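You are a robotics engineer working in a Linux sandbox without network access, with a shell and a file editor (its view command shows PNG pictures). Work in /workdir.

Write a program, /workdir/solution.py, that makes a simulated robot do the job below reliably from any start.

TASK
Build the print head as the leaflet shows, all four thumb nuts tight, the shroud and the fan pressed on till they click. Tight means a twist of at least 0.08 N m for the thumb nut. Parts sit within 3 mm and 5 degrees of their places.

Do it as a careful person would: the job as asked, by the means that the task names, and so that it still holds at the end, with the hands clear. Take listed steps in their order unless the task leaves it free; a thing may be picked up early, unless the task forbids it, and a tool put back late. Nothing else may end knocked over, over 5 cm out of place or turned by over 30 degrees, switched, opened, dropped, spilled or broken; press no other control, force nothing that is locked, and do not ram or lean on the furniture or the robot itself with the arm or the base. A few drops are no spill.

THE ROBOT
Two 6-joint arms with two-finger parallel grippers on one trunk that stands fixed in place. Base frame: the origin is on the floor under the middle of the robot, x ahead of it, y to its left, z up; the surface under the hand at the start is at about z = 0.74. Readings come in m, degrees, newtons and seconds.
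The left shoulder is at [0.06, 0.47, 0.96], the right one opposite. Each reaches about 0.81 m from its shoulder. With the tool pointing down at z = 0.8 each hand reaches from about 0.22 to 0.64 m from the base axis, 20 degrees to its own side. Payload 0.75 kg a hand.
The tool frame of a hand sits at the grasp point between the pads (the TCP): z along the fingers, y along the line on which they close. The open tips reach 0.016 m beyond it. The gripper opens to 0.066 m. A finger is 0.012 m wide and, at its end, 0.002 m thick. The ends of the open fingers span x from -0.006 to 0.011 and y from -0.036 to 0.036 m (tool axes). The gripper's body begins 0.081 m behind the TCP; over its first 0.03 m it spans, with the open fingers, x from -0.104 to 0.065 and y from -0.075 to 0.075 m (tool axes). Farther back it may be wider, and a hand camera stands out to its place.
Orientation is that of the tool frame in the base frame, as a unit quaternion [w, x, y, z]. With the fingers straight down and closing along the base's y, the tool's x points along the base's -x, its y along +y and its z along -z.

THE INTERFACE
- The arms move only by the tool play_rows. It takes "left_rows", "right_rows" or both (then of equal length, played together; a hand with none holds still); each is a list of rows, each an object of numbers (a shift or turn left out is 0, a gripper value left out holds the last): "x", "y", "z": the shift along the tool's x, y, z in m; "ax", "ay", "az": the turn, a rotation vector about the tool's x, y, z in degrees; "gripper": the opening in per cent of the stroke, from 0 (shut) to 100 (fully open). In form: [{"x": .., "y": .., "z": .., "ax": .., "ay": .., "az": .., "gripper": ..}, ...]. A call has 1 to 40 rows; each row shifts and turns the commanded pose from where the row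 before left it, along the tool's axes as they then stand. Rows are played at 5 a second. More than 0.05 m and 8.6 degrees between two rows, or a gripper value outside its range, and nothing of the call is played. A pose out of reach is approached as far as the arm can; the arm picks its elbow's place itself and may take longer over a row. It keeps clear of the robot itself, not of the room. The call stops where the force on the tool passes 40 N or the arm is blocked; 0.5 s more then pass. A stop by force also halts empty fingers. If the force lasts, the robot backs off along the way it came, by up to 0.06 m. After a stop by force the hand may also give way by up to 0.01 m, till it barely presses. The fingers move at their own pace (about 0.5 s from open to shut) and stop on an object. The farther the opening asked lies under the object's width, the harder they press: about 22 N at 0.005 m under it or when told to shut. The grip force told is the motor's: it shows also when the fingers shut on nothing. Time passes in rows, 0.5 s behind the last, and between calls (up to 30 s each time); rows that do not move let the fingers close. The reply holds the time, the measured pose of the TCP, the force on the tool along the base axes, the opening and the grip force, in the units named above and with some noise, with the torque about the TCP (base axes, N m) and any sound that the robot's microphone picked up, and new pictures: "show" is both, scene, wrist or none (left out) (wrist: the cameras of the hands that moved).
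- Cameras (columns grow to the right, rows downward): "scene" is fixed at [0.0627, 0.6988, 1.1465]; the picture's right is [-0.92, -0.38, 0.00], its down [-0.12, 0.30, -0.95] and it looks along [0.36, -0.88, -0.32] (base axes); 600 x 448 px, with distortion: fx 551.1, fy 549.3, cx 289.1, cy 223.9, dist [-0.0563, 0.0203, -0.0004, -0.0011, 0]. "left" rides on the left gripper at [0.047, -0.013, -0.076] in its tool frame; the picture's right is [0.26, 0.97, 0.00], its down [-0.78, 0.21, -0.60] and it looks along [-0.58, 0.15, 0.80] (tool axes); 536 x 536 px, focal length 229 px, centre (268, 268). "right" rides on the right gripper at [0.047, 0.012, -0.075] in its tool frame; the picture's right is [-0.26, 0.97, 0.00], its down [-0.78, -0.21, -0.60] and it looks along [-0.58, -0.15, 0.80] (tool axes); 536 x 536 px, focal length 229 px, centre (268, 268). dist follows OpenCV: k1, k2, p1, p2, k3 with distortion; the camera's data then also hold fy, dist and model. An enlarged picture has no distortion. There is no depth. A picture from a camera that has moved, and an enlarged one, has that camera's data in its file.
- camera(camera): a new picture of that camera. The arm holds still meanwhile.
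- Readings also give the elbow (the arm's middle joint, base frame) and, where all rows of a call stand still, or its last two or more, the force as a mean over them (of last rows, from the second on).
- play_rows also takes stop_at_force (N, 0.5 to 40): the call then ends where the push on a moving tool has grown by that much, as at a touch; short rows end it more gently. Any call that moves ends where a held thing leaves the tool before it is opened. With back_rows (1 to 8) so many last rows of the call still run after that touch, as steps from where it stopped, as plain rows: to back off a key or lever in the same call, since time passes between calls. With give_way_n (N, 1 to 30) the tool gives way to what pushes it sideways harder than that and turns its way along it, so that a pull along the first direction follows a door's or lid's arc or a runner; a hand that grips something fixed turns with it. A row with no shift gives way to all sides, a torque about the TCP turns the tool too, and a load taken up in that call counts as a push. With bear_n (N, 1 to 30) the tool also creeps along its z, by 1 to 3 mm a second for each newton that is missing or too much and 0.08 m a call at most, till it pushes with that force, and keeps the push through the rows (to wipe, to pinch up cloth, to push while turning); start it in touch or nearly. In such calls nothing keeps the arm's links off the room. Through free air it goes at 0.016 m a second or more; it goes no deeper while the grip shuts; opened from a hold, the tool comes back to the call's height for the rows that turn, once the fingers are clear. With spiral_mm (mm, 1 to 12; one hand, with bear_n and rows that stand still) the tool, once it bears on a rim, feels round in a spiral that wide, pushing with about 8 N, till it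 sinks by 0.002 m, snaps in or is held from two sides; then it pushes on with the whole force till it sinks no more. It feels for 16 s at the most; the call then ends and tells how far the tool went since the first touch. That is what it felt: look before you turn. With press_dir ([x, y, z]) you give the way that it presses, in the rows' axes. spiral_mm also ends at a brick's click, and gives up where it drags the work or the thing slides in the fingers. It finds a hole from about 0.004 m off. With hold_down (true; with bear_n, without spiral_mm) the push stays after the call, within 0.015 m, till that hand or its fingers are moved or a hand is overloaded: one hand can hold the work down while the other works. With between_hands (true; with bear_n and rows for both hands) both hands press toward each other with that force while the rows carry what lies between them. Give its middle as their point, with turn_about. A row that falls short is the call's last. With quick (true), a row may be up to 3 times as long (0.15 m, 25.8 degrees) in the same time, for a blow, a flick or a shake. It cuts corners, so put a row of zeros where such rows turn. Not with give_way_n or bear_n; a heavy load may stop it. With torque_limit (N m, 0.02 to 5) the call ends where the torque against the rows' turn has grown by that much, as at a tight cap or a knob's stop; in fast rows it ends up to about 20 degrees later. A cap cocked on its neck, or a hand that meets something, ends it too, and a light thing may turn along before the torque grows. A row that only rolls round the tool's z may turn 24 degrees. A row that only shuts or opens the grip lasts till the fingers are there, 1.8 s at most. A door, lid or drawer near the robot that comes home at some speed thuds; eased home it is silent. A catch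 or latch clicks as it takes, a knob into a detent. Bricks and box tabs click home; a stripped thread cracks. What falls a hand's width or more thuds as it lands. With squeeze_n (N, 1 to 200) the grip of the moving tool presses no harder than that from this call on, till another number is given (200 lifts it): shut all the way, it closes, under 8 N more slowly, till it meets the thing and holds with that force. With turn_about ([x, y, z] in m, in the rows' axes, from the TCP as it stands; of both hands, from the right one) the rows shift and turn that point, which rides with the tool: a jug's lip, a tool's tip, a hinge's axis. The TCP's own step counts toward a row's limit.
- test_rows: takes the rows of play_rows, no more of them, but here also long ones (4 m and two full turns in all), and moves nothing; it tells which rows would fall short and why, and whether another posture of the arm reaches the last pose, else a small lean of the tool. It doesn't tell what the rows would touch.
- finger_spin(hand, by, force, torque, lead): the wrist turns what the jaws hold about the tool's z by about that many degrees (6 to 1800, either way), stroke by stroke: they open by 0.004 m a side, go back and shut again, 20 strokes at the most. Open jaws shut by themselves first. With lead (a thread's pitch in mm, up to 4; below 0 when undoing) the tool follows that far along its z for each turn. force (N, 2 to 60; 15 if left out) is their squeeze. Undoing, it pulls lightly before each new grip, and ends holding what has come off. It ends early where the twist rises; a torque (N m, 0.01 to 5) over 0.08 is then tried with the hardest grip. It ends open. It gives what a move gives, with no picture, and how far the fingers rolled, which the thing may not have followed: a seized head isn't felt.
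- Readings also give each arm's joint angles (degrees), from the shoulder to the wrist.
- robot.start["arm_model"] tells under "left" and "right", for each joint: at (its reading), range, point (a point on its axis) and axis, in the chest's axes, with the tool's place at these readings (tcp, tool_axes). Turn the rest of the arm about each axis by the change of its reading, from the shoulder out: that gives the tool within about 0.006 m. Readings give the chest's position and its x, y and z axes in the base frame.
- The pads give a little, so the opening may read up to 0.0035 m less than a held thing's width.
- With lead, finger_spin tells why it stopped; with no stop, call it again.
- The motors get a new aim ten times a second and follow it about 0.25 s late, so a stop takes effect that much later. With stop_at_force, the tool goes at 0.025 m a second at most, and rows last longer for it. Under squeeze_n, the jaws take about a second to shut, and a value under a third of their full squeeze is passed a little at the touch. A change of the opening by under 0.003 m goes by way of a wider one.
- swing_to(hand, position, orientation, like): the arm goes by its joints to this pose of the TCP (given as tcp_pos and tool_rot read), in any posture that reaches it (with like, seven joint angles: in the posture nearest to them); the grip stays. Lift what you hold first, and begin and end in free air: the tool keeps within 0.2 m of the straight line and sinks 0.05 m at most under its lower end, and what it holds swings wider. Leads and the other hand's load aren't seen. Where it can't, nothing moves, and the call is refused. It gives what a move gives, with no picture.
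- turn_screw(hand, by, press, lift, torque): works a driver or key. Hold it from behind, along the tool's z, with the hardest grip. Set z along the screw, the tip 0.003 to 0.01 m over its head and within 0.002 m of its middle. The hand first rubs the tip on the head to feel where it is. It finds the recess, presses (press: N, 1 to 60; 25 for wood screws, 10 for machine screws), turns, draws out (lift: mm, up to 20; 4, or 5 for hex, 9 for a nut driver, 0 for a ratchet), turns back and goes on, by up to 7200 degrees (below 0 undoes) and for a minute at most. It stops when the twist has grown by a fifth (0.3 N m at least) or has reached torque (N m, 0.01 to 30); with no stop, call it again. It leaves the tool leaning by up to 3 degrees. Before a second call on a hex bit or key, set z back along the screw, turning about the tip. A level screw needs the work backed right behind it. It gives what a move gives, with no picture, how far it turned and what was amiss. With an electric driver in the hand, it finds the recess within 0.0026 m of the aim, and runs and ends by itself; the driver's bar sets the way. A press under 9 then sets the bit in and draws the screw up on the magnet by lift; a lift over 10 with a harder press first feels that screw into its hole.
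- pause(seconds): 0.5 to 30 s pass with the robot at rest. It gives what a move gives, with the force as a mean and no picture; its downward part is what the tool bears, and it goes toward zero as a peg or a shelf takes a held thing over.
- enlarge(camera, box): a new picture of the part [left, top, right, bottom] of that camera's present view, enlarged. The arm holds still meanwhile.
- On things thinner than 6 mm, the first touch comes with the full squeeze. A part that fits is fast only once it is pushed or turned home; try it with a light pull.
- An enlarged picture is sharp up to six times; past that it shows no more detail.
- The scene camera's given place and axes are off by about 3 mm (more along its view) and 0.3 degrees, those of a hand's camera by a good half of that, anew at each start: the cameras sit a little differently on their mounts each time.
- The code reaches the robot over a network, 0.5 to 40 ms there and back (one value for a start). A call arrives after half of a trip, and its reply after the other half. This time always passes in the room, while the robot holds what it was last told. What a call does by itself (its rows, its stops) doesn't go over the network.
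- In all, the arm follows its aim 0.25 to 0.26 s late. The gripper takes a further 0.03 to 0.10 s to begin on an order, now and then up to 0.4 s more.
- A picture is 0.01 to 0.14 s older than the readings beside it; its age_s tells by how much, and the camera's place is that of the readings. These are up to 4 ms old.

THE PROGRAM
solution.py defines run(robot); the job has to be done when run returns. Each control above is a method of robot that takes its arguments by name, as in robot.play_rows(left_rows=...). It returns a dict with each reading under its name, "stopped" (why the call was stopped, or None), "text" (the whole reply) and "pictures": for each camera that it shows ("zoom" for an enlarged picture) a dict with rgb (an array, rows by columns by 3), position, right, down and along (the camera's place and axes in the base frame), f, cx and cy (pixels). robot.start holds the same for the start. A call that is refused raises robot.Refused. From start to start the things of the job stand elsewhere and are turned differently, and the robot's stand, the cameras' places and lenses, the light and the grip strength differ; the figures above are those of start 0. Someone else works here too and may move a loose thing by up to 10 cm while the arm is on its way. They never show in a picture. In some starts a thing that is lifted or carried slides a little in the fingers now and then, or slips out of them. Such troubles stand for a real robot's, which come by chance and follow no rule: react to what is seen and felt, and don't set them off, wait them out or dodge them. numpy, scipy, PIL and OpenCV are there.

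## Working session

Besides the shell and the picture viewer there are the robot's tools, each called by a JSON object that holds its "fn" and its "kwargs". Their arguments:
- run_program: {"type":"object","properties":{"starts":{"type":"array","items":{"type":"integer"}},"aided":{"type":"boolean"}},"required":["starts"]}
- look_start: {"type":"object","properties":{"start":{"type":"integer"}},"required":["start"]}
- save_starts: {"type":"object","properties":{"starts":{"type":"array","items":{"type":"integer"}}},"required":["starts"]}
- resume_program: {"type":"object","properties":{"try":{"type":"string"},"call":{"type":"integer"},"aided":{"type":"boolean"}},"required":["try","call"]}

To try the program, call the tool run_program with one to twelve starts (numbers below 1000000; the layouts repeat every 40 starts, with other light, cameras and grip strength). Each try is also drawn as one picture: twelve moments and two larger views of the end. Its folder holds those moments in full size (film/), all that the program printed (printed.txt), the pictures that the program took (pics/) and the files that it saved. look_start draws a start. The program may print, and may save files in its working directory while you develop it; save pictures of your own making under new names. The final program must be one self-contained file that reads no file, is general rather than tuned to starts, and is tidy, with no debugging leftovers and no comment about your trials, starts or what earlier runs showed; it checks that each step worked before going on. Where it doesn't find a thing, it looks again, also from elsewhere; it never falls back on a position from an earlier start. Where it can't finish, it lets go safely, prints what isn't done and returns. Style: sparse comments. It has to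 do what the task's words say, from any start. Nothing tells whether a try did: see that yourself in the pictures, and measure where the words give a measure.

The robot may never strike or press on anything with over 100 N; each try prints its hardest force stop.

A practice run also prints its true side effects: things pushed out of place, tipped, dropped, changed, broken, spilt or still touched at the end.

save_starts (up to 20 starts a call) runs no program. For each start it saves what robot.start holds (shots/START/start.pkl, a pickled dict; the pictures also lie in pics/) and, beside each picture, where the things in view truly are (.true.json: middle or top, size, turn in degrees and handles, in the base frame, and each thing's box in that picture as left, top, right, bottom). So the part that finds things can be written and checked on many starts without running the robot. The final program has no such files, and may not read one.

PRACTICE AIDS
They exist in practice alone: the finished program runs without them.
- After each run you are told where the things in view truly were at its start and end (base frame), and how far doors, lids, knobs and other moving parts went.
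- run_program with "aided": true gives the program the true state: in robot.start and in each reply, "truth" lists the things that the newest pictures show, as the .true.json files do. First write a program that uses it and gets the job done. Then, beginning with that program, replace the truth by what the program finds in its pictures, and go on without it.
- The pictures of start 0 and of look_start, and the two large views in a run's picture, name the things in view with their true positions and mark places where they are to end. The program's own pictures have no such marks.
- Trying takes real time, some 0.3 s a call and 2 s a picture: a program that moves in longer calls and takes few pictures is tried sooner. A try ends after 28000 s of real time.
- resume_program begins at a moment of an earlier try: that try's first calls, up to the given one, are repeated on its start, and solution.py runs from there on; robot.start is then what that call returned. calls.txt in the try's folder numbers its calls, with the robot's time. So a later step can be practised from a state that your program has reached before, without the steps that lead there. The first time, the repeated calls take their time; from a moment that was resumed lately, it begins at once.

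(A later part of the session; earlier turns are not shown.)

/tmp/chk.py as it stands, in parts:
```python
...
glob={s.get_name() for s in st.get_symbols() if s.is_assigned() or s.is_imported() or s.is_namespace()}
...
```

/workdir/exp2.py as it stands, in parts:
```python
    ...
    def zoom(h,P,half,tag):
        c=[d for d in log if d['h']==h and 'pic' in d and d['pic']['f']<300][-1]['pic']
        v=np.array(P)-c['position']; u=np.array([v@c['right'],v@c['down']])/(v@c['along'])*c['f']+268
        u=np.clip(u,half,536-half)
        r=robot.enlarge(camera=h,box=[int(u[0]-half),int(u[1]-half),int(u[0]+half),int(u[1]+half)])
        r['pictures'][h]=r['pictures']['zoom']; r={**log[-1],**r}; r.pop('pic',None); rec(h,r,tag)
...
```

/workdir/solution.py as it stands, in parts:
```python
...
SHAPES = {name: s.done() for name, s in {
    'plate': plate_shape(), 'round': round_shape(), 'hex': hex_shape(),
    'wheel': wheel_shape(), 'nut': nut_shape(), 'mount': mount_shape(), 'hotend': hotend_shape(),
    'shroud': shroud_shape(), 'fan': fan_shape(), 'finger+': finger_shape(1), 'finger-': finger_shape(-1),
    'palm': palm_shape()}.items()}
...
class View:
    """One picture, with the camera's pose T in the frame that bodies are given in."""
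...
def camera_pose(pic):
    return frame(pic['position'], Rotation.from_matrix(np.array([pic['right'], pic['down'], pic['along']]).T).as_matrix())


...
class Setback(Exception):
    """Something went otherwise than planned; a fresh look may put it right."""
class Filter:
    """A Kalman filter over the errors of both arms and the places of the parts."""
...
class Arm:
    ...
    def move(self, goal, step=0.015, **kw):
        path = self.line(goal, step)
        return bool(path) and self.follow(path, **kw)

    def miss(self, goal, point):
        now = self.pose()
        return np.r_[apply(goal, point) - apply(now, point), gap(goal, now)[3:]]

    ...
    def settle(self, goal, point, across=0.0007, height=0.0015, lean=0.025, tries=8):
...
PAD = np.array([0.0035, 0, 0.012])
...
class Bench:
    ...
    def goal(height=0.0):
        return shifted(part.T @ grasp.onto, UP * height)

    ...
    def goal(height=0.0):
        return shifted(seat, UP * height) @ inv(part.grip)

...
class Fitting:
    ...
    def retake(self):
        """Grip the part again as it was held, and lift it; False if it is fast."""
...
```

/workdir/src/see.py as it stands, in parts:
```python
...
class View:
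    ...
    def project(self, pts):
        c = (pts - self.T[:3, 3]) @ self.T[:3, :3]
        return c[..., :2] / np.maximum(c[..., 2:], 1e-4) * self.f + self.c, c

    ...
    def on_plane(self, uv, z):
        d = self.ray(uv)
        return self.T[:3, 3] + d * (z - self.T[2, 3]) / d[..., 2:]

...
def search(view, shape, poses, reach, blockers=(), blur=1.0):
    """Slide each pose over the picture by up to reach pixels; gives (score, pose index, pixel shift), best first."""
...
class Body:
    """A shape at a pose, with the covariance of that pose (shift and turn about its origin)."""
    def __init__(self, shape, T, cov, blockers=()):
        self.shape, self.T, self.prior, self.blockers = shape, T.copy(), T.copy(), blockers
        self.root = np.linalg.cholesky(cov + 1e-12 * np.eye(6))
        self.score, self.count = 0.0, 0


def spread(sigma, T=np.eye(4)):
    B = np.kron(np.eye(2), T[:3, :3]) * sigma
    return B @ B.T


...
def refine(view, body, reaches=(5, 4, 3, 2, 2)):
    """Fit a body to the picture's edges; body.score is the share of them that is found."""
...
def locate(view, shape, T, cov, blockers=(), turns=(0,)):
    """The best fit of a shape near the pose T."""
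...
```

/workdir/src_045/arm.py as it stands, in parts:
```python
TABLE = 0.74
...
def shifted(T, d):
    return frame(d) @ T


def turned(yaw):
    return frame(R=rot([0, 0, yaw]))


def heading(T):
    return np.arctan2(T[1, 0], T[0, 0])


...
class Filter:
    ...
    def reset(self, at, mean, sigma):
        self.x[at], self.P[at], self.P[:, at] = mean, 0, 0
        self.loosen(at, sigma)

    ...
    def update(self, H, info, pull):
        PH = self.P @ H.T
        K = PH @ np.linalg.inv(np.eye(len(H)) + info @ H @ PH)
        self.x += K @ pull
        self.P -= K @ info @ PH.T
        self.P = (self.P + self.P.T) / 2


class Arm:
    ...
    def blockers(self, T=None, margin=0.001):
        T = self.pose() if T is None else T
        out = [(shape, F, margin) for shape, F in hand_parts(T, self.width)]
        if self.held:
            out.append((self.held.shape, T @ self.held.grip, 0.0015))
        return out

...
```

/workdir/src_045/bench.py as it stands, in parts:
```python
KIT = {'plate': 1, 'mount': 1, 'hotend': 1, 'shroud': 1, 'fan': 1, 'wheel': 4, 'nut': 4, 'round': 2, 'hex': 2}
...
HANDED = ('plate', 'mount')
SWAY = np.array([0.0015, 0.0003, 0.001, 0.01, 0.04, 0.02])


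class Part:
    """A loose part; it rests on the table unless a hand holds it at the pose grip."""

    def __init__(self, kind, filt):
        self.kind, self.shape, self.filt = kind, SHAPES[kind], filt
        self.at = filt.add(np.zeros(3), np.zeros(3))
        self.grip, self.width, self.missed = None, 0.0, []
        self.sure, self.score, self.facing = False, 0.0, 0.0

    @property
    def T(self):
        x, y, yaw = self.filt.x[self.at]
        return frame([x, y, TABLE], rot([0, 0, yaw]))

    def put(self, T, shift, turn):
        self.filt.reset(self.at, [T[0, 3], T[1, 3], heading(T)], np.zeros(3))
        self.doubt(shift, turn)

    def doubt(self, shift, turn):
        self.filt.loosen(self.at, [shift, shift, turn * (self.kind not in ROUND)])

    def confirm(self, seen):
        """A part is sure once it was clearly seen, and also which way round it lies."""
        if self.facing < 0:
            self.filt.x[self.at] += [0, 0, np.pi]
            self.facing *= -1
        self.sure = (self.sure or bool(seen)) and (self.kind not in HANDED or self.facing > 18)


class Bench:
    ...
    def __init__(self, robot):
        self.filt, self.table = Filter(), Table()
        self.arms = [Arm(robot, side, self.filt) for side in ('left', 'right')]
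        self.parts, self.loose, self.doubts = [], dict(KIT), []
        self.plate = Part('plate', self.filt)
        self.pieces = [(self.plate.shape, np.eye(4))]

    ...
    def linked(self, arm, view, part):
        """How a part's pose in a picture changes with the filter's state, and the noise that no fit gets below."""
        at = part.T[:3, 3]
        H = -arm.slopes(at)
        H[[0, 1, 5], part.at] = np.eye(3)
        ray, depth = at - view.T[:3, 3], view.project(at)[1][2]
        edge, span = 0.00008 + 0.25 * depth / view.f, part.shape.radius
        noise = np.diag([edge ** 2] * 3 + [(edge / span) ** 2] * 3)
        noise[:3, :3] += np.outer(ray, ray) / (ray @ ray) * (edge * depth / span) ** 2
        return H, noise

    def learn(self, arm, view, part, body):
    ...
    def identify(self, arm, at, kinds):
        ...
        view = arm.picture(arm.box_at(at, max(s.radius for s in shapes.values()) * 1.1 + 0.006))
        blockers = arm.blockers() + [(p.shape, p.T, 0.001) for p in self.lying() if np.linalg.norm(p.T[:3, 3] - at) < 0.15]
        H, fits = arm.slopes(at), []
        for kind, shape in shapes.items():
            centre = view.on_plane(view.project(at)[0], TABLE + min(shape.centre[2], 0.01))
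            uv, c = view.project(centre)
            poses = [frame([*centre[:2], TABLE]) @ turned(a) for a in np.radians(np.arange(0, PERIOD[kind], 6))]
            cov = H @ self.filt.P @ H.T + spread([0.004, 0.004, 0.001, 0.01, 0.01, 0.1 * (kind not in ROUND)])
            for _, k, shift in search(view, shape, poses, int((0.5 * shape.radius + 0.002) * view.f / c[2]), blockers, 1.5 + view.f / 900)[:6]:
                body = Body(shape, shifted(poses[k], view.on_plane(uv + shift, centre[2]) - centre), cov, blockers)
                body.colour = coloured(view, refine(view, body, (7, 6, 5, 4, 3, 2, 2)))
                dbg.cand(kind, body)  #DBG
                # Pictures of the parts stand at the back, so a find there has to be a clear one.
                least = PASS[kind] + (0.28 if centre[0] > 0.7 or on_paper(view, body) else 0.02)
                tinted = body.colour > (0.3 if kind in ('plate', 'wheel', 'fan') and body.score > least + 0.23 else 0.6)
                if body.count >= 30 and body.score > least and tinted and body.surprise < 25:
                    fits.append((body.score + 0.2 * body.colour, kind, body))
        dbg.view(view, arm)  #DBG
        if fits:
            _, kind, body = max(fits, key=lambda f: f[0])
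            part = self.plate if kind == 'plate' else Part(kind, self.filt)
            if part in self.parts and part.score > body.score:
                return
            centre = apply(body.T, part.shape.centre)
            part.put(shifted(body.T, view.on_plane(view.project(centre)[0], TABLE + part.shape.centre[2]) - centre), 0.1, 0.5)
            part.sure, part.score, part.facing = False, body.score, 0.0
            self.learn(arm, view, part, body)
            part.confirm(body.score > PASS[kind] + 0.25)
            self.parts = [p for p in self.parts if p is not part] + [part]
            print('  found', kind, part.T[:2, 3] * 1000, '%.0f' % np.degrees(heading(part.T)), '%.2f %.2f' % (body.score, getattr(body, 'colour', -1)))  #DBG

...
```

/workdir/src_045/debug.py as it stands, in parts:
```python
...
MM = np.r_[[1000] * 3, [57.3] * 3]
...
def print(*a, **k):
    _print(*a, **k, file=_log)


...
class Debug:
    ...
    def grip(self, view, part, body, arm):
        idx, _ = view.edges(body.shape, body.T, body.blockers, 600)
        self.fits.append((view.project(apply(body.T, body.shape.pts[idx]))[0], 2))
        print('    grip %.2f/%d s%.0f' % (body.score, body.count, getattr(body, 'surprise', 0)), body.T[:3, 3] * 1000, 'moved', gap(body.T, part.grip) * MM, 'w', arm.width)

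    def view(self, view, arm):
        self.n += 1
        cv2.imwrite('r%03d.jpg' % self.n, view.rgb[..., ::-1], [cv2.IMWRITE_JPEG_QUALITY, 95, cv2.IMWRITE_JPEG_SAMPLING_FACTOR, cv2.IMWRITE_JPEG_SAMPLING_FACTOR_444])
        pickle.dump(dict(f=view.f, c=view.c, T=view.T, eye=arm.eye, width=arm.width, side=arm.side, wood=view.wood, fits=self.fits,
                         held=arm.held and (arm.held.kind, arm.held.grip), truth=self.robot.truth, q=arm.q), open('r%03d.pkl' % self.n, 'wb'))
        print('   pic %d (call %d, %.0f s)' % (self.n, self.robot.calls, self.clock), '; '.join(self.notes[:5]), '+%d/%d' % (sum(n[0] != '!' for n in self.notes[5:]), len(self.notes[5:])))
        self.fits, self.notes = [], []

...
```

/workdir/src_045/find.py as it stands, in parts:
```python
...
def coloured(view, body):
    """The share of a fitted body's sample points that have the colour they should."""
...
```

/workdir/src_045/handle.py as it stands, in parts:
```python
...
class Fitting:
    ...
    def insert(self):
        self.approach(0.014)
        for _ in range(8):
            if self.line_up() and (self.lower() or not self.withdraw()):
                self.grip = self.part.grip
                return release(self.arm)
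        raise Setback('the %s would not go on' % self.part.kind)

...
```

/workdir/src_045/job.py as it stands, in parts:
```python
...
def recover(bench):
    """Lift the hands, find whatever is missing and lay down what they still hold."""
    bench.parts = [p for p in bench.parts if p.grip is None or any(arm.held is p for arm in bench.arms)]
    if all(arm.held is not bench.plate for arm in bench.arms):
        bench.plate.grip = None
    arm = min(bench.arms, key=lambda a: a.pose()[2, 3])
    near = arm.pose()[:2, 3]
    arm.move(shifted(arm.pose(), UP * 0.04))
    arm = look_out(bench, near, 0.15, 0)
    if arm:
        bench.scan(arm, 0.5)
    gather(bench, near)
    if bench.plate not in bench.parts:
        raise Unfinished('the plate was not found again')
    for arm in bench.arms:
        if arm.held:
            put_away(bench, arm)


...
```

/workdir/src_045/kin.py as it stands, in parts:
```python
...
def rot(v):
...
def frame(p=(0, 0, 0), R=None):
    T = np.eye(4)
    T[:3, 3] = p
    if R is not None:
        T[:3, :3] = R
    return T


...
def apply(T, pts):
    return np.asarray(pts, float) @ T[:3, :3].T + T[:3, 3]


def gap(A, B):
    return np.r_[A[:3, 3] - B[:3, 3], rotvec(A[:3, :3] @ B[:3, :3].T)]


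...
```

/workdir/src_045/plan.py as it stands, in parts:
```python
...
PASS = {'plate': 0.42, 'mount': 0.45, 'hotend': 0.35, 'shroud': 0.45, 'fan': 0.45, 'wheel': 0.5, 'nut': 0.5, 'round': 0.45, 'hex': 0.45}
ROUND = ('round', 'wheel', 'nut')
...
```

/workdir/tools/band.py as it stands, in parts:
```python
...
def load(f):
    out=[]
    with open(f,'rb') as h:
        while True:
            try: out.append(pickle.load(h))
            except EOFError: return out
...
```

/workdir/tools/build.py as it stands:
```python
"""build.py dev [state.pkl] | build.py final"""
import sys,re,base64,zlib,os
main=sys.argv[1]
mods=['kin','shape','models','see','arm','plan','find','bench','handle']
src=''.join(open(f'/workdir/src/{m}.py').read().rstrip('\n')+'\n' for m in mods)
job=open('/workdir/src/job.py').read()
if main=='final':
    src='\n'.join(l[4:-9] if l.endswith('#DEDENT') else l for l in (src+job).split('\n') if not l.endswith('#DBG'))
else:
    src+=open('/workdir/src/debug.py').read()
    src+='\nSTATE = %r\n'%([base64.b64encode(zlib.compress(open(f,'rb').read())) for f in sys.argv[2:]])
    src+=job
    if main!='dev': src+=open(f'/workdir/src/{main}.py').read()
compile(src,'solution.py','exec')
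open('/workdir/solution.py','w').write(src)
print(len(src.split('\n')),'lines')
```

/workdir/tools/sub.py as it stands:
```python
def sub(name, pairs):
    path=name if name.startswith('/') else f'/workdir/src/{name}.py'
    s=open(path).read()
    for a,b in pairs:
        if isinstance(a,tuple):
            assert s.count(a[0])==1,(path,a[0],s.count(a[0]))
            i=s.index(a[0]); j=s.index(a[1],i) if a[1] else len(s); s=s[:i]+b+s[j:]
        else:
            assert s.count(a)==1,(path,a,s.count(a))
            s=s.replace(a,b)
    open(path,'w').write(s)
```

```bash
cd /workdir; ls runs/045_start32 | head; ls runs/045_start32/pics | tail -5; tail -75 runs/045_start32/calls.txt | cut -c1-150 | awk '{printf "%s | ", $0} END {print ""}'; grep -v -E 's (play_rows|camera|enlarge)$' runs/045_start33/calls.txt | head -20; cat runs/045_start33/pics/$(ls runs/045_start33/pics | tail -2 | head -1)
```

```text
calls.txt
film
film.png
pics
printed.txt
solution.py
950_left.png
955_left.json
955_left.png
957_left.json
957_left.png
843 980.5 s play_rows | 844 983.7 s play_rows | 845 983.7 s camera | 846 983.7 s enlarge | 847 985.1 s play_rows | 848 986.5 s play_rows | 849 988.0 s play_rows | 850 988.0 s camera | 851 990.1 s play_rows | 852 990.1 s camera | 853 991.5 s play_rows | 854 992.6 s play_rows | 855 992.6 s camera | 856 994.0 s play_rows | 857 995.9 s play_rows | 858 996.6 s play_rows | 859 999.4 s play_rows | 860 999.4 s camera | 861 999.5 s enlarge | 862 1000.8 s play_rows | 863 1001.9 s play_rows | 864 1003.0 s play_rows | 865 1004.2 s play_rows | 866 1005.3 s play_rows | 867 1006.4 s play_rows | 868 1007.6 s play_rows | 869 1007.6 s camera | 870 1009.1 s play_rows | 871 1009.2 s camera | 872 1009.2 s enlarge | 873 1010.2 s play_rows | 874 1011.8 s play_rows | 875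 1013.1 s play_rows | 876 1014.9 s play_rows | 877 1015.6 s play_rows | 878 1016.3 s play_rows | 879 1017.0 s play_rows | 880 1017.8 s play_rows | 881 1018.5 s play_rows | 882 1019.2 s play_rows | 883 1020.0 s play_rows | 884 1021.5 s play_rows | 885 1021.5 s camera | 886 1021.6 s enlarge | 887 1022.9 s play_rows | 888 1024.0 s play_rows | 889 1025.1 s play_rows | 890 1026.6 s play_rows | 891 1026.6 s camera | 892 1027.7 s play_rows | 893 1028.9 s play_rows | 894 1028.9 s camera | 895 1030.5 s play_rows | 896 1032.2 s play_rows | 897 1033.8 s play_rows | 898 1034.9 s play_rows | 899 1034.9 s camera | 900 1036.3 s play_rows | 901 1036.4 s camera | 902 1037.8 s play_rows | 903 1039.2 s play_rows | 904 1039.9 s play_rows | 905 1040.7 s play_rows | 906 1041.4 s play_rows | 907 1042.1 s play_rows | 908 1042.9 s play_rows | 909 1043.6 s play_rows | 910 1044.3 s play_rows | 911 1045.1 s play_rows | 912 1045.8 s play_rows | 913 1046.5 s play_rows | 914 1047.5 s play_rows | 915 1049.0 s play_rows | 916 1052.2 s play_rows | 917 1053.3 s play_rows | 
{"position": [0.3822, 0.118, 0.8792], "right": [-0.6591, -0.7489, 0.0685], "down": [-0.5758, 0.5612, 0.5945], "along": [-0.4837, 0.3524, -0.8011], "f": 229.2, "cx": 268.0, "cy": 268.0, "age_s": 0.05}
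```

View /workdir/runs/045_start35/film.png

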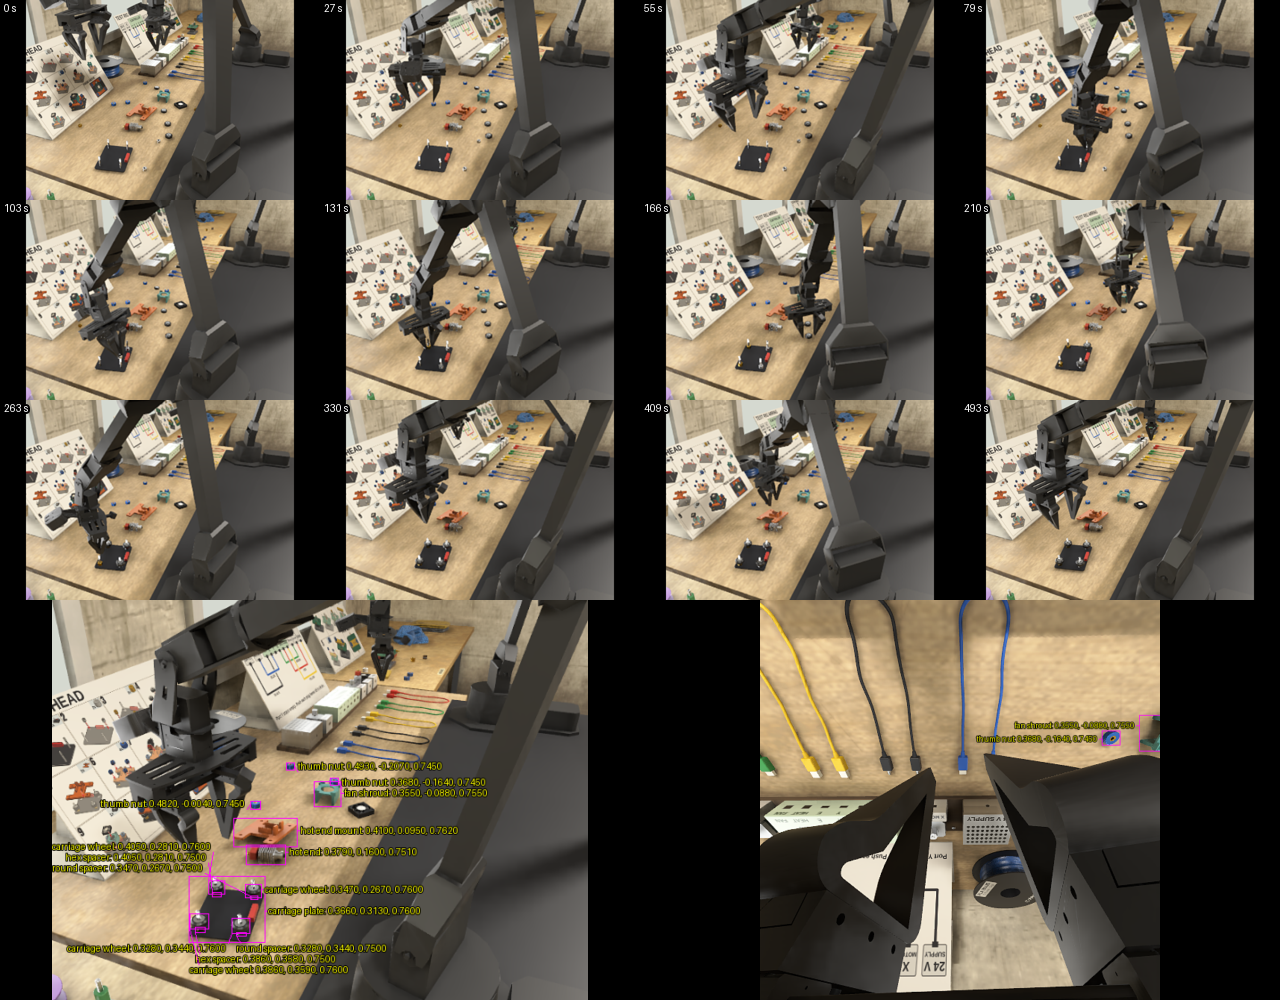

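View /workdir/runs/045_start33/film.png

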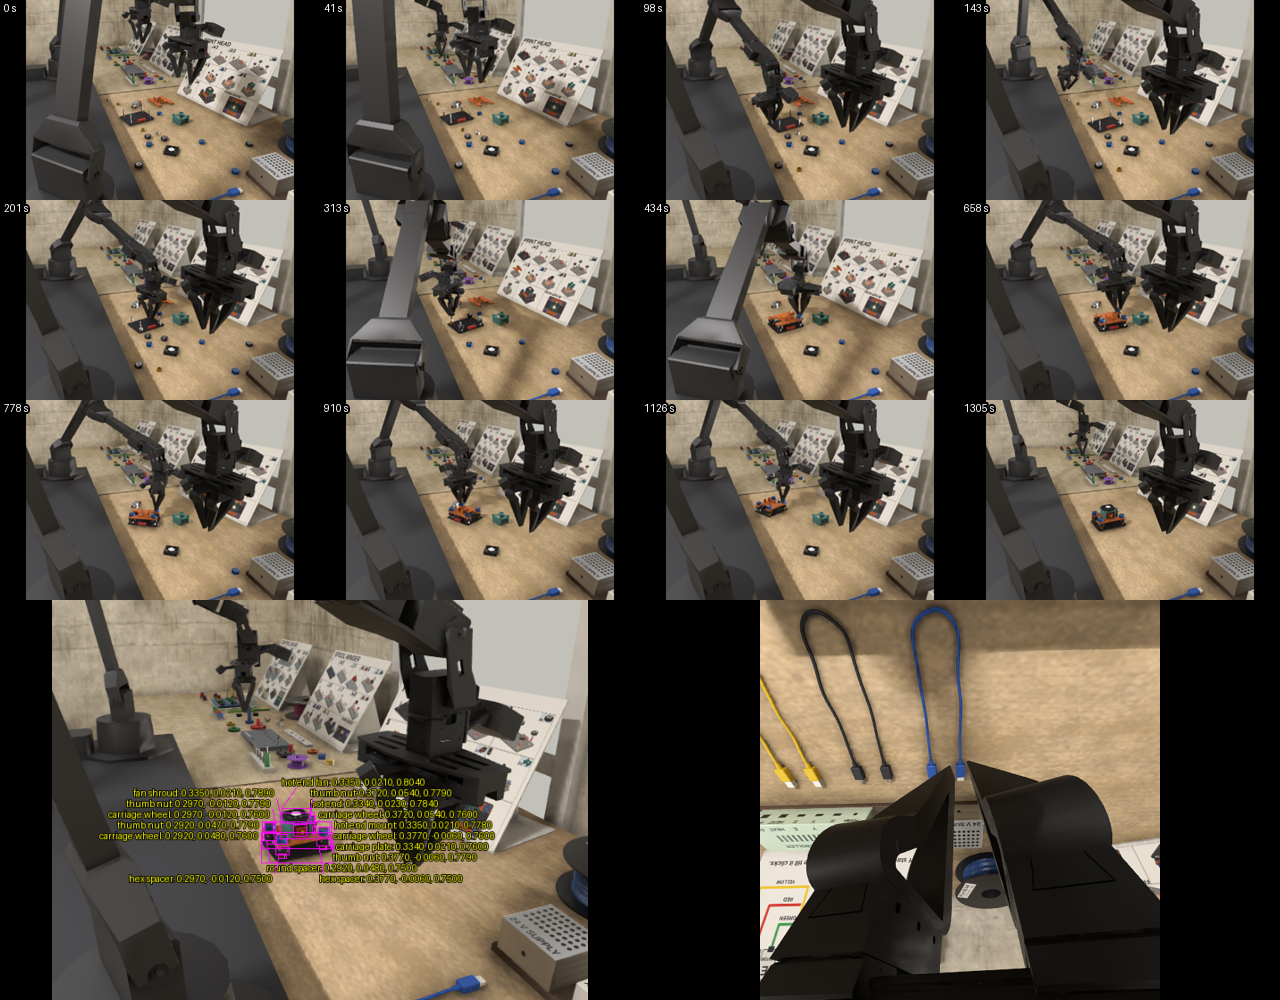

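```bash
cd /workdir; cat > /tmp/p1.py <<'EOF'
import sys; sys.path.insert(0,'tools')
from sub import sub
sub('bench',[
('''    """A loose part; it rests on the table unless a hand holds it at the pose grip."""
''','''    """A loose part; it rests on the table, or propped on another, unless a hand holds it at the pose grip."""
'''),
("""        self.grip, self.width, self.missed = None, 0.0, []
""","""        self.grip, self.prop, self.width, self.missed = None, None, 0.0, []
"""),
("""        return frame([x, y, TABLE], rot([0, 0, yaw]))

    def put(self, T, shift, turn):
        self.filt.reset(self.at, [T[0, 3], T[1, 3], heading(T)], np.zeros(3))
""","""        return frame([x, y, TABLE]) @ (np.eye(4) if self.prop is None else self.prop) @ turned(yaw)

    def put(self, T, shift, turn, flat=True):
        self.prop = None if flat else shifted(T, -np.r_[T[:2, 3], TABLE]) @ turned(-heading(T))
        self.filt.reset(self.at, [T[0, 3], T[1, 3], heading(T)], np.zeros(3))
"""),
("""        self.parts, self.loose, self.doubts = [], dict(KIT), []
""","""        self.parts, self.loose, self.doubts, self.dropped = [], dict(KIT), [], set()
"""),
("""        noise[:3, :3] += np.outer(ray, ray) / (ray @ ray) * (edge * depth / span) ** 2
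        return H, noise
""","""        noise[:3, :3] += np.outer(ray, ray) / (ray @ ray) * (edge * depth / span) ** 2
        return H, noise + (part.prop is not None) * spread(PROPPED)
"""),
("""SWAY = np.array(""","""PROPPED = np.array([0, 0, 0.004, 0.07, 0.07, 0])
SWAY = np.array("""),
("""            for _, k, shift in search(view, shape, poses, int((0.5 * shape.radius + 0.002) * view.f / c[2]), blockers, 1.5 + view.f / 900)[:6]:
                body = Body(shape, shifted(poses[k], view.on_plane(uv + shift, centre[2]) - centre), cov, blockers)
                body.colour = coloured(view, refine(view, body, (7, 6, 5, 4, 3, 2, 2)))
""","""            ranked = search(view, shape, poses, int((0.5 * shape.radius + 0.002) * view.f / c[2]), blockers, 1.5 + view.f / 900)[:6]
            starts = [shifted(poses[k], view.on_plane(uv + shift, centre[2]) - centre) for _, k, shift in ranked]
            bodies = [refine(view, Body(shape, T, cov, blockers), (7, 6, 5, 4, 3, 2, 2)) for T in starts]
            if kind in self.dropped and kind not in ROUND and bodies:
                bodies += propped(view, max(bodies, key=lambda b: b.score), cov, arm.blockers())
            for body in bodies:
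                body.colour = coloured(view, body)
"""),
("""            part.put(shifted(body.T, view.on_plane(view.project(centre)[0], TABLE + part.shape.centre[2]) - centre), 0.1, 0.5)
""","""            drop = view.on_plane(view.project(centre)[0], TABLE + part.shape.centre[2]) - centre
            part.put(shifted(body.T, drop * body.flat), 0.1, 0.5, body.flat)
            print('  flat', body.flat, gap(body.T, frame([0, 0, TABLE]) @ turned(heading(body.T))) * MM)  #DBG
"""),
("""class Part:""",'''def propped(view, flat, cov, blockers):
    """A dropped part may lie with one side on another; gives that fit, if it is clearly better than the flat one."""
    shape, poses = flat.shape, []
    if not PASS['hotend'] - 0.1 < flat.score < 0.75 or coloured(view, flat) < 0.5:
        return []
    for yaw, tilt, way in itertools.product((0, np.pi), (0.12, 0.24, 0.36), np.arange(8) * np.pi / 4):
        R = rot(tilt * np.array([np.cos(way), np.sin(way), 0])) @ rot([0, 0, heading(flat.T) + yaw])
        height = TABLE - (shape.corners @ R[2]).min()
        poses.append(frame(view.on_plane(view.project(flat.T[:3, 3])[0], height), R))
    ranked = search(view, shape, poses, int(view.f / 30), blockers, 1.5 + view.f / 900)
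    body = max((locate(view, shape, poses[k], cov + spread(PROPPED), blockers) for _, k, _ in ranked[:10]), key=lambda b: b.score, default=flat)
    body.flat = body is flat
    print('  propped %.2f against %.2f' % (body.score, flat.score))  #DBG
    return [body] if body.score > flat.score + 0.1 and apply(body.T, shape.centre)[2] > TABLE + shape.centre[2] + 0.002 else []


class Part:'''),
])
sub('see',[("""        self.score, self.count = 0.0, 0
""","""        self.score, self.count, self.flat = 0.0, 0, True
""")])
sub('job',[("""    bench.parts = [p for p in bench.parts if p.grip is None or any(arm.held is p for arm in bench.arms)]
""","""    lost = [p for p in bench.parts if p.grip is not None and all(arm.held is not p for arm in bench.arms)]
    bench.parts = [p for p in bench.parts if p not in lost]
    bench.dropped.update(p.kind for p in lost)
""")])
EOF
python3 /tmp/p1.py; sed -i "s/if not PASS\['hotend'\] - 0.1 < flat.score < 0.75/if not 0.25 < flat.score < 0.75/" src/bench.py; python3 tools/build.py dev; cat src/debug.py | sed -n 1,144p
```

```text
2362 lines


import pickle, time, base64, zlib
np.set_printoptions(precision=2, suppress=True, linewidth=200)
NAMES = {'carriage plate': 'plate', 'round spacer': 'round', 'hex spacer': 'hex', 'carriage wheel': 'wheel', 'thumb nut': 'nut',
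         'hot end mount': 'mount', 'hot end': 'hotend', 'fan shroud': 'shroud', 'hot end fan': 'fan'}
MM = np.r_[[1000] * 3, [57.3] * 3]


_log = open('log.txt', 'w', buffering=1)
_print = print


def print(*a, **k):
    _print(*a, **k, file=_log)


class Spy:
    def __init__(self, robot):
        self.robot, self.start, self.Refused, self.calls, self.last = robot, robot.start, robot.Refused, 0, robot.start
        self.truth, self.said = robot.start.get('truth', []), set()

    def __getattr__(self, name):
        def call(**kw):
            r = getattr(self.robot, name)(**kw)
            self.calls += 1
            self.last = r
            dbg.clock = r.get('clock', dbg.clock)
            if r.get('truth'):
                self.truth = r['truth']
            if r.get('heard'):
                print('  HEARD', self.calls, r['heard'])
            return r
        return call


class Debug:
    def __init__(self):
        self.n, self.fits, self.clock, self.notes, self.robot, self.t0 = 0, [], 0, [], None, time.time()

    def fit(self, view, part, body, good, T):
        idx, _ = view.edges(body.shape, body.T, body.blockers, 600)
        if len(idx):
            self.fits.append((view.project(apply(body.T, body.shape.pts[idx]))[0], good))
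        if body.count >= 16:
            self.notes.append('%s%s %.2f/%d s%.0f %s' % ('' if good else '!', part.kind, body.score, body.count, getattr(body, 'surprise', 0),
                                                      (gap(body.T, T)[:3] * 1000).round(1).tolist()))

    def cand(self, kind, body):
        self.cands.append((body.score, '%s %.2f/%d c%.2f s%.0f' % (kind, body.score, body.count, body.colour, getattr(body, 'surprise', 0)), kind))
        best = {}
        for c in sorted(self.cands):
            best[c[2]] = c[1]
        self.notes = list(best.values())

    def spot(self, at, kinds):
        self.cands = []
        print('   spot pic ', (at[:2] * 1000).round(), kinds)

    def grip(self, view, part, body, arm):
        idx, _ = view.edges(body.shape, body.T, body.blockers, 600)
        self.fits.append((view.project(apply(body.T, body.shape.pts[idx]))[0], 2))
        print('    grip %.2f/%d s%.0f' % (body.score, body.count, getattr(body, 'surprise', 0)), body.T[:3, 3] * 1000, 'moved', gap(body.T, part.grip) * MM, 'w', arm.width)

    def view(self, view, arm):
        self.n += 1
        cv2.imwrite('r%03d.jpg' % self.n, view.rgb[..., ::-1], [cv2.IMWRITE_JPEG_QUALITY, 95, cv2.IMWRITE_JPEG_SAMPLING_FACTOR, cv2.IMWRITE_JPEG_SAMPLING_FACTOR_444])
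        pickle.dump(dict(f=view.f, c=view.c, T=view.T, eye=arm.eye, width=arm.width, side=arm.side, wood=view.wood, fits=self.fits,
                         held=arm.held and (arm.held.kind, arm.held.grip), truth=self.robot.truth, q=arm.q), open('r%03d.pkl' % self.n, 'wb'))
        print('   pic %d (call %d, %.0f s)' % (self.n, self.robot.calls, self.clock), '; '.join(self.notes[:5]), '+%d/%d' % (sum(n[0] != '!' for n in self.notes[5:]), len(self.notes[5:])))
        self.fits, self.notes = [], []

    def move(self, arm, before, path, aims, still, push):
        import sys
        names, f = [], sys._getframe(2)
        while f and len(names) < 4:
            names.append(f.f_code.co_name)
            f = f.f_back
        with open('moves.bin', 'ab') as out:
            pickle.dump(dict(call=self.robot.calls, side=arm.side, q0=before[0], t0=before[1], aim0=before[2], path=np.array(path), aims=np.array(aims), still=still,
                             q1=arm.q, t1=arm.torques, aim1=arm.aim, held=arm.held and arm.held.kind, names=names, band=arm.dead_band(arm.q), lever=arm.lever(arm.q)), out)

    def true(self, kind, near):
        ts = [t for t in self.robot.truth if NAMES.get(t['name']) == kind]
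        if ts:
            t = min(ts, key=lambda t: np.linalg.norm(np.array(t['centre'][:2]) - near[:2]))
            print('    TRUE', kind, t['centre'], 'yaw', t.get('yaw'), 'tilt', t.get('tilt'), t.get('foot_top_z'), 'mine', (near * 1000).round(1))

    def nut(self, work, before):
        at = work.place[:3, 3]
        print('    nut turns %.2f plate turned %.1f' % (work.turns, np.degrees(gap(work.bench.plate.T, before)[5])),
              [(t['name'][:3], t['centre'], t['yaw'], t['tilt']) for t in self.robot.truth
               if t['name'] == 'carriage plate' or t['name'] == 'thumb nut' and np.linalg.norm(np.array(t['centre'][:2]) - at[:2]) < 0.025])

    def restore(self, robot):
        benches = [loads(zlib.decompress(base64.b64decode(s))) for s in STATE]
        bench = min(benches, key=lambda b: sum(np.abs(a.q - a.chain.read(robot.start, a.side)).sum() for a in b.arms))
        bench.__dict__.setdefault('doubts', [])
        for p in bench.parts:
            p.__dict__.setdefault('missed', [])
            p.__dict__.setdefault('score', 0.7), p.__dict__.setdefault('facing', 100)
        self.n = 1000
        for arm in bench.arms:
            arm.robot, arm.aim = robot, None
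            arm.__dict__.setdefault('snaps', 0), arm.__dict__.setdefault('pops', 0)
            arm.take(robot.start)
        return bench

    def save(self, bench, tag):
        robots = [a.robot for a in bench.arms]
        for a in bench.arms:
            a.robot = None
        try:
            open('state_%04d_%s.pkl' % (self.robot.calls, tag), 'wb').write(dumps(bench))
        finally:
            for a, r in zip(bench.arms, robots):
                a.robot = r


def dumps(obj):
    import io
    class P(pickle.Pickler):
        def persistent_id(self, o):
            if isinstance(o, type) and globals().get(o.__name__) is o and o.__module__ == Debug.__module__:
                return ('class', o.__name__)
            for k, s in SHAPES.items():
                if o is s:
                    return ('shape', k)
            if isinstance(o, dict) and 'pictures' in o and 'arm_model' not in o and o['pictures']:
                o['pictures'] = {}
    f = io.BytesIO()
    P(f).dump(obj)
    return f.getvalue()


def loads(data):
    import io
    class U(pickle.Unpickler):
        def persistent_load(self, p):
            return globals()[p[1]] if p[0] == 'class' else SHAPES[p[1]]
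    return U(io.BytesIO(data)).load()


dbg = Debug()
```

{"fn": "run_program", "kwargs": {"starts": [35,33,32], "aided": true}}

```text
start 35: the program ran to its end; ended at 1209 s after 1038 calls; force stops 0; side effects: none; picture: runs/046_start35/film.png
truly, at the start (base frame, m): carriage plate middle [0.363, 0.317, 0.76], turned 103.0 degrees; round spacer middle [0.261, 0.326, 0.744], turned 150.0 degrees; carriage wheel middle [0.276, 0.088, 0.745], turned -40.0 degrees; round spacer middle [0.27, 0.193, 0.744], turned 78.0 degrees; carriage wheel middle [0.249, 0.155, 0.745], turned 32.0 degrees; hex spacer middle [0.207, -0.051, 0.744], turned 18.0 degrees; carriage wheel middle [0.421, -0.177, 0.745], turned -177.0 degrees; hex spacer middle [0.561, 0.212, 0.744], turned 98.0 degrees; carriage wheel middle [0.32, 0.007, 0.745], turned 120.0 degrees; hot end mount middle [0.397, 0.043, 0.753], turned 84.0 degrees; hot end middle [0.379, 0.158, 0.751], turned 105.0 degrees; thumb nut middle [0.368, -0.164, 0.745], turned 164.0 degrees; thumb nut middle [0.529, 0.031, 0.745], turned -102.0 degrees; thumb nut middle [0.493, -0.207, 0.745], turned 147.0 degrees; thumb nut middle [0.482, -0.004, 0.745], turned -34.0 degrees; fan shroud middle [0.355, -0.088, 0.755], turned -176.0 degrees
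truly, at the end (base frame, m): carriage plate middle [0.339, 0.306, 0.76], turned 35.0 degrees; round spacer middle [0.289, 0.307, 0.75], turned 51.0 degrees; carriage wheel middle [0.354, 0.354, 0.76], turned 35.0 degrees; round spacer middle [0.354, 0.354, 0.75], turned -43.0 degrees; carriage wheel middle [0.289, 0.307, 0.76], turned -84.0 degrees; hex spacer middle [0.389, 0.304, 0.75], turned -39.0 degrees; carriage wheel middle [0.389, 0.304, 0.76], turned -129.0 degrees; hex spacer middle [0.324, 0.258, 0.75], turned 80.0 degrees; carriage wheel middle [0.324, 0.258, 0.76], turned 50.0 degrees; hot end mount middle [0.339, 0.306, 0.778], turned 35.0 degrees; hot end middle [0.344, 0.3, 0.785], turned 35.0 degrees; thumb nut middle [0.289, 0.307, 0.779], turned -47.0 degrees; thumb nut middle [0.389, 0.305, 0.779], turned 56.0 degrees; thumb nut middle [0.354, 0.353, 0.779], turned -13.0 degrees; thumb nut middle [0.324, 0.258, 0.779], turned 111.0 degrees; fan shroud middle [0.339, 0.306, 0.789], turned -145.0 degrees

start 33: the program ran to its end; ended at 1345 s after 1136 calls; force stops 4, the hardest at 51 N; side effects: none; picture: runs/046_start33/film.png
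truly, at the start (base frame, m): carriage plate middle [0.307, 0.078, 0.76], turned -168.0 degrees; round spacer middle [0.236, 0.31, 0.744], turned 96.0 degrees; carriage wheel middle [0.348, -0.106, 0.745], turned 151.0 degrees; round spacer middle [0.339, -0.064, 0.744], turned 6.0 degrees; carriage wheel middle [0.302, -0.075, 0.745], turned 92.0 degrees; hex spacer middle [0.3, -0.024, 0.744], turned 8.0 degrees; carriage wheel middle [0.229, -0.216, 0.745], turned 174.0 degrees; hex spacer middle [0.27, 0.242, 0.744], turned -134.0 degrees; carriage wheel middle [0.586, -0.23, 0.745], turned -112.0 degrees; hot end mount middle [0.455, 0.209, 0.753], turned 99.0 degrees; hot end middle [0.339, 0.194, 0.751], turned 134.0 degrees; thumb nut middle [0.403, 0.084, 0.745], turned 140.0 degrees; thumb nut middle [0.29, -0.123, 0.745], turned -82.0 degrees; thumb nut middle [0.461, -0.329, 0.745], turned 162.0 degrees; thumb nut middle [0.453, -0.166, 0.745], turned -23.0 degrees; fan shroud middle [0.451, -0.007, 0.755], turned 14.0 degrees
truly, at the end (base frame, m): carriage plate middle [0.336, 0.009, 0.76], turned 3.0 degrees; carriage wheel middle [0.375, 0.041, 0.76], turned 82.0 degrees; round spacer middle [0.295, 0.037, 0.75], turned 125.0 degrees; carriage wheel middle [0.294, 0.037, 0.76], turned -164.0 degrees; hex spacer middle [0.378, -0.019, 0.75], turned -113.0 degrees; carriage wheel middle [0.378, -0.019, 0.76], turned -60.0 degrees; hex spacer middle [0.297, -0.023, 0.75], turned 128.0 degrees; carriage wheel middle [0.298, -0.023, 0.76], turned 93.0 degrees; hot end mount middle [0.336, 0.009, 0.778], turned 3.0 degrees; hot end middle [0.336, 0.011, 0.784], turned 3.0 degrees; thumb nut middle [0.295, 0.037, 0.779], turned 40.0 degrees; thumb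 nut middle [0.298, -0.023, 0.779], turned -53.0 degrees; thumb nut middle [0.378, -0.019, 0.779], turned -59.0 degrees; thumb nut middle [0.375, 0.041, 0.779], turned 7.0 degrees; fan shroud middle [0.336, 0.009, 0.789], turned 3.0 degrees; hot end fan middle [0.336, 0.009, 0.804], turned -177.0 degrees

start 32: the program ran to its end; ended at 1056 s after 920 calls; force stops 0; side effects: none; picture: runs/046_start32/film.png
truly, at the start (base frame, m): carriage plate middle [0.499, 0.057, 0.76], turned 94.0 degrees; round spacer middle [0.461, 0.397, 0.744], turned 114.0 degrees; carriage wheel middle [0.332, 0.144, 0.745], turned 119.0 degrees; round spacer middle [0.369, 0.212, 0.744], turned -151.0 degrees; carriage wheel middle [0.39, 0.092, 0.745], turned 19.0 degrees; hex spacer middle [0.317, 0.212, 0.744], turned -89.0 degrees; carriage wheel middle [0.503, -0.053, 0.745], turned 76.0 degrees; hex spacer middle [0.426, 0.181, 0.744], turned 29.0 degrees; carriage wheel middle [0.328, 0.317, 0.745], turned -17.0 degrees; hot end mount middle [0.604, 0.322, 0.753], turned 138.0 degrees; hot end middle [0.424, 0.314, 0.751], turned 34.0 degrees; thumb nut middle [0.582, -0.079, 0.745], turned 9.0 degrees; thumb nut middle [0.497, -0.108, 0.745], turned -4.0 degrees; thumb nut middle [0.395, 0.251, 0.745], turned 175.0 degrees; thumb nut middle [0.432, -0.162, 0.745], turned -18.0 degrees; fan shroud middle [0.6, 0.189, 0.755], turned -58.0 degrees
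truly, at the end (base frame, m): carriage plate middle [0.381, -0.005, 0.76], turned 82.0 degrees; carriage wheel middle [0.357, 0.039, 0.76], turned 22.0 degrees; carriage wheel middle [0.404, -0.049, 0.76], turned -8.0 degrees; carriage wheel middle [0.416, 0.03, 0.76], turned 82.0 degrees; hex spacer middle [0.405, -0.049, 0.75], turned -8.0 degrees; hot end mount middle [0.38, -0.005, 0.778], turned 82.0 degrees; hot end middle [0.378, -0.005, 0.784], turned 81.0 degrees; thumb nut middle [0.416, 0.03, 0.779], turned -168.0 degrees; thumb nut middle [0.357, 0.039, 0.779], turned -65.0 degrees; thumb nut middle [0.345, -0.041, 0.779], turned 144.0 degrees; fan shroud middle [0.38, -0.005, 0.789], turned -99.0 degrees; hot end fan middle [0.38, -0.005, 0.804], turned 171.0 degrees; black lead middle [0.396, -0.45, 0.743]; blue lead middle [0.396, -0.32, 0.743]; black plug middle [0.513, -0.425, 0.746], turned -90.0 degrees; blue plug middle [0.512, -0.345, 0.746], turned -90.0 degrees
```

```bash
cd /workdir; for s in 35 33 32; do echo == $s; grep -E 'Trying|Stopped|built|All parts|While|STOP.*force|propped|flat False|pull|HOOKED|HEARD|CLICKS' runs/046_start$s/log.txt | cut -c1-150; done; grep WRENCH runs/046_start33/log.txt | cut -c1-70; grep -B7 'STOP.*force' runs/046_start33/log.txt | cut -c1-150 | head -40; echo; sed -n '/pick hotend/,/pick shroud/p' runs/046_start35/log.txt | grep -E 'pick|off|rests|TRUE hotend|grip|closed' | cut -c1-170 | tail -24; sed -n '/pick fan/,$p' runs/046_start32/log.txt | grep -E 'off|bear|rests|TRUE|HEARD|CLICK' | cut -c1-150 | tail -20
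```

```text
== 35
Trying again: the round is not where it was.
    CLICKS 0
    pull 0.6554541312021269 False
    CLICKS 0
    pull 0.629179351491261 False
    CLICKS 0
  HEARD 1009 snap
    CLICKS 1
  HEARD 1033 snap
All parts are on, but the hotend may not be home and the shroud may not be home.
== 33
Trying again: the nut is not where it was.
  STOP right stopped in row 3 (right hand): the force on the tool passed its limit at 51 N (the readings are from after the stop); the commanded pose 
  STOP right stopped in row 4 (right hand): the force on the tool passed its limit at 48 N (the readings are from after the stop); the commanded pose 
  STOP right stopped in row 1 (right hand): the force on the tool passed its limit at 42 N (the readings are from after the stop); the commanded pose 
  STOP right stopped in row 4 (right hand): the force on the tool passed its limit at 43 N (the readings are from after the stop); the commanded pose 
Trying again: the fingers missed the nut.
Trying again: the fingers missed the nut.
  HEARD 1102 snap
    CLICKS 1
  HEARD 1123 snap
    CLICKS 2
The print head is built.
== 32
  HEARD 865 snap
    CLICKS 1
  HEARD 906 snap
    CLICKS 2
The print head is built.
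    WRENCH False 0.11 rolled 43.8 twist 0.129 press 26.2
    WRENCH True 0.11 rolled 25.6 twist -0.055 press 3.8
    WRENCH True 0.11 rolled 11.6 twist -0.018 press 0.2
    WRENCH True 0.11 rolled 35.2 twist -0.065 press 1.7
    WRENCH False 0.11 rolled 44.2 twist 0.136 press 20.8
    WRENCH False 0.11 rolled 44.2 twist 0.038 press 27.2
    WRENCH False 0.095 rolled 44.5 twist 0.098 press 21.6
    WRENCH False 0.095 rolled 43.8 twist 0.107 press 24.2
    WRENCH False 0.095 rolled 44.1 twist 0.140 press 27.9
    WRENCH False 0.095 rolled 43.7 twist 0.169 press 23.4
    WRENCH False 0.095 rolled 44.3 twist 0.080 press 25.1
    WRENCH False 0.095 rolled 43.8 twist 0.107 press 25.4
    WRENCH True 0.095 rolled 15.7 twist -0.010 press -0.2
== pick nut [ 465.07 -330.4 ] right tilt 0 0 width 0.019399999999999997 clock 801
   pic 208 (call 670, 805 s) nut 0.89/68 s1 [-0.6, 0.6, -1.0] +0/0
    settle [  2.09   0.1  -25.56  -0.4   -0.76   0.11]
    settle [ 1.32 -0.57 -6.8  -0.52 -0.34  0.91]
    settle [ 1.01 -0.76 -5.72  0.22 -0.    1.36]
    settle [ 0.56 -1.24 -5.64 -0.1   0.02  1.83]
   pic 209 (call 674, 809 s) nut 0.90/68 s1 [0.6, 0.2, -0.8] +0/0
  STOP right stopped in row 3 (right hand): the force on the tool passed its limit at 51 N (the readings are from after the stop); the commanded pose 
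    settle [  0.56  -1.56 -22.03  -0.23   0.12   3.21]
  STOP right stopped in row 4 (right hand): the force on the tool passed its limit at 48 N (the readings are from after the stop); the commanded pose 
    settle [  0.2   -1.84 -21.89  -0.42   0.28   3.74]
    settle [ -0.34  -2.32 -21.51  -0.51   0.45   3.56]
  STOP right stopped in row 1 (right hand): the force on the tool passed its limit at 42 N (the readings are from after the stop); the commanded pose 
    settle [ -0.03  -2.34 -21.88  -0.51   0.44   4.35]
  STOP right stopped in row 4 (right hand): the force on the tool passed its limit at 43 N (the readings are from after the stop); the commanded pose 

== pick hotend [379.29 159.59] left tilt 0 0 width 0.022 clock 917
    TRUE hotend [0.379, 0.158, 0.751] yaw 104.0 tilt 1 [0.74, 0.762] mine [379.1 160.1 740. ]
    closed 0.0208 [-0.81  0.3  -0.75 -0.02  0.05  0.45]
    grip 0.60/198 s1 [ 3.11 -0.15 29.13] moved [ 0.88 -0.16  0.38  0.13  1.08  0.11] w 0.0208
    off [ 1.24 -0.77  7.8  -0.22 -0.41  0.3 ] press 6.0 [ 0.4  -1.45  9.46]
    grip 0.64/186 s2 [ 7.22 -0.01 28.01] moved [ 4.11  0.14 -1.12 -0.34 12.8  -0.39] w 0.0208
    off [-0.33  1.08  4.29 10.35  6.33  0.65] press 7.0 [ 0.42 -1.84 10.42]
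    rests 0.69/167 c1.00 above 11.8 [ 0.1   0.24  3.97 11.28  7.81  0.57]
    TRUE hotend [0.343, 0.303, 0.787] yaw 36.0 tilt 13 [0.769, 0.806] mine [341.3 306.5 773.3]
    off [ 0.  0.  0. -0. -0.  0.] press 1.3 [ 1.5  -0.43  4.98]
    grip 0.36/181 s2 [ 7.25  0.14 30.27] moved [-1.73 -0.21 -0.02 -0.14 -1.02 -0.11] w 0.0208
    off [-0.5  -0.19  5.11  0.18  0.09 -0.16] press 0.8 [1.79 0.07 4.44]
    grip 0.52/164 s16 [ 7.57  0.09 26.05] moved [ 0.32 -0.05 -4.23  0.23 15.62 -0.13] w 0.0208
    off [-0.26  0.25  4.51 12.92  8.88 -0.48] press 2.3 [ 0.98 -1.27  5.9 ]
    rests 0.70/188 c1.00 above 11.7 [ 1.1  -1.21  3.64 11.61  7.98  0.57]
    TRUE hotend [0.344, 0.301, 0.787] yaw 36.0 tilt 13 [0.769, 0.806] mine [341.1 306.3 773.3]
    off [-0.  0.  0.  0. -0. -0.] press 2.8 [-1.42  0.46  6.34]
    grip 0.44/174 s11 [ 7.28  0.19 23.86] moved [-0.75  0.04 -3.43  0.18 11.58  0.47] w 0.0208
    off [ 0.58 -0.05  7.45  0.08 -0.24 -0.03] press 7.2 [-7.01  1.16 11.19]
    grip 0.49/143 s4 [ 7.72 -0.3  22.95] moved [ 0.44 -0.5  -0.91  0.22 10.43  0.2 ] w 0.0208
    off [ 0.33 -1.35  5.21  8.14  4.8  -0.1 ] press 14.0 [-11.26   2.97  18.38]
    rests 0.66/160 c1.00 above 12.0 [ 1.87 -2.73  3.9  11.69  8.04  0.44]
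    TRUE hotend [0.346, 0.298, 0.787] yaw 35.0 tilt 13 [0.769, 0.805] mine [341.7 305.5 773.3]
== pick shroud [354.7 -87.7] right tilt 0 0 width 0.046 clock 1003
    off [-0.18  0.88  1.02  0.17 -0.12  0.05] press 1.4 [-1.45  2.81  3.79]
    off [-0.47  0.36  0.61  0.19  0.1  -0.04] press 1.4 [-1.45  2.81  3.79]
  HEARD 906 snap
    bear 10 press 10.1 [-2.4  5.1 12.2]
    CLICKS 2
    rests 0.81/149 c0.83 above 0.4 [-0.01  0.04  0.35 -0.06 -0.14  0.08]
    TRUE plate [0.381, -0.005, 0.76] yaw 82.0 tilt 0 [0.74, 0.78] mine [380.7  -7.3 740. ]
```

```bash
cd /workdir; cat > /tmp/p1.py <<'EOF'
import sys; sys.path.insert(0,'tools')
from sub import sub
sub('handle',[("""    arm.move(goal())
    arm.settle(goal(), PAD, across=0.0013, height=0.0015, lean=0.035, tries=4)
""","""    if arm.move(goal()) and arm.miss(goal(), PAD)[2] > -0.014:
        arm.settle(goal(), PAD, across=0.0013, height=0.0015, lean=0.035, tries=4)
"""),
("""            if attempt and not self.retake():
                return True
""","""            if attempt and not self.retake():
                return True
            if attempt and self.part.kind == 'hotend' and not self.bench.regripped:
                self.bench.regripped = True
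                raise Setback('the hotend sat askew and needs a fresh grip')
""")])
sub('bench',[("""        self.plate = Part('plate', self.filt)
""","""        self.plate, self.regripped = Part('plate', self.filt), False
""")])
EOF
python3 /tmp/p1.py; python3 tools/build.py final; python3 /tmp/chk.py | grep -E 'UNDEF|unused glob|never|methods'; cat > /tmp/t.py <<'EOF'
import sys,glob,json,time; sys.path.insert(0,'/workdir')
from solution import *
from PIL import Image
n=0
for j in sorted(glob.glob('/workdir/runs/045_start35/pics/*zoom.json'),key=lambda s:-int(s.split('/')[-1].split('_')[0]))[:40]:
    pic=json.load(open(j)); pic['rgb']=np.array(Image.open(j[:-4]+'png').convert('RGB'))
    v=View(pic,camera_pose(pic)); s=SHAPES['mount']
    c=v.on_plane(v.c,0.75)
    if np.hypot(c[0]-0.41,c[1]-0.095)>0.035: continue
    cov=spread([0.006,0.006,0.003,0.03,0.03,0.1])
    flat=locate(v,s,frame([c[0],c[1],TABLE])@turned(np.radians(89)),cov,(),(-0.1,0,0.1))
    t=time.time(); out=propped(v,flat,cov,[])
    print(j[-14:],round(flat.score,2),[(round(b.score,2),round(b.surprise),b.flat,b.T[2,2:].round(3)) for b in out],round(time.time()-t,1))
    for b in out:
        p=Part('mount',Filter()); p.put(b.T,0.1,0.5,b.flat); print(np.abs(p.T-b.T).max())
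    n+=1
    if n>2: break
EOF
timeout 25 python3 /tmp/t.py; cp solution.py final_047.py
```

```text
2166 lines
unused globals {'run'}
attrs never read set()
unused methods set()
/541_zoom.json 0.18 [] 0.0
/520_zoom.json 0.17 [] 0.0
/500_zoom.json 0.19 [] 0.0
```

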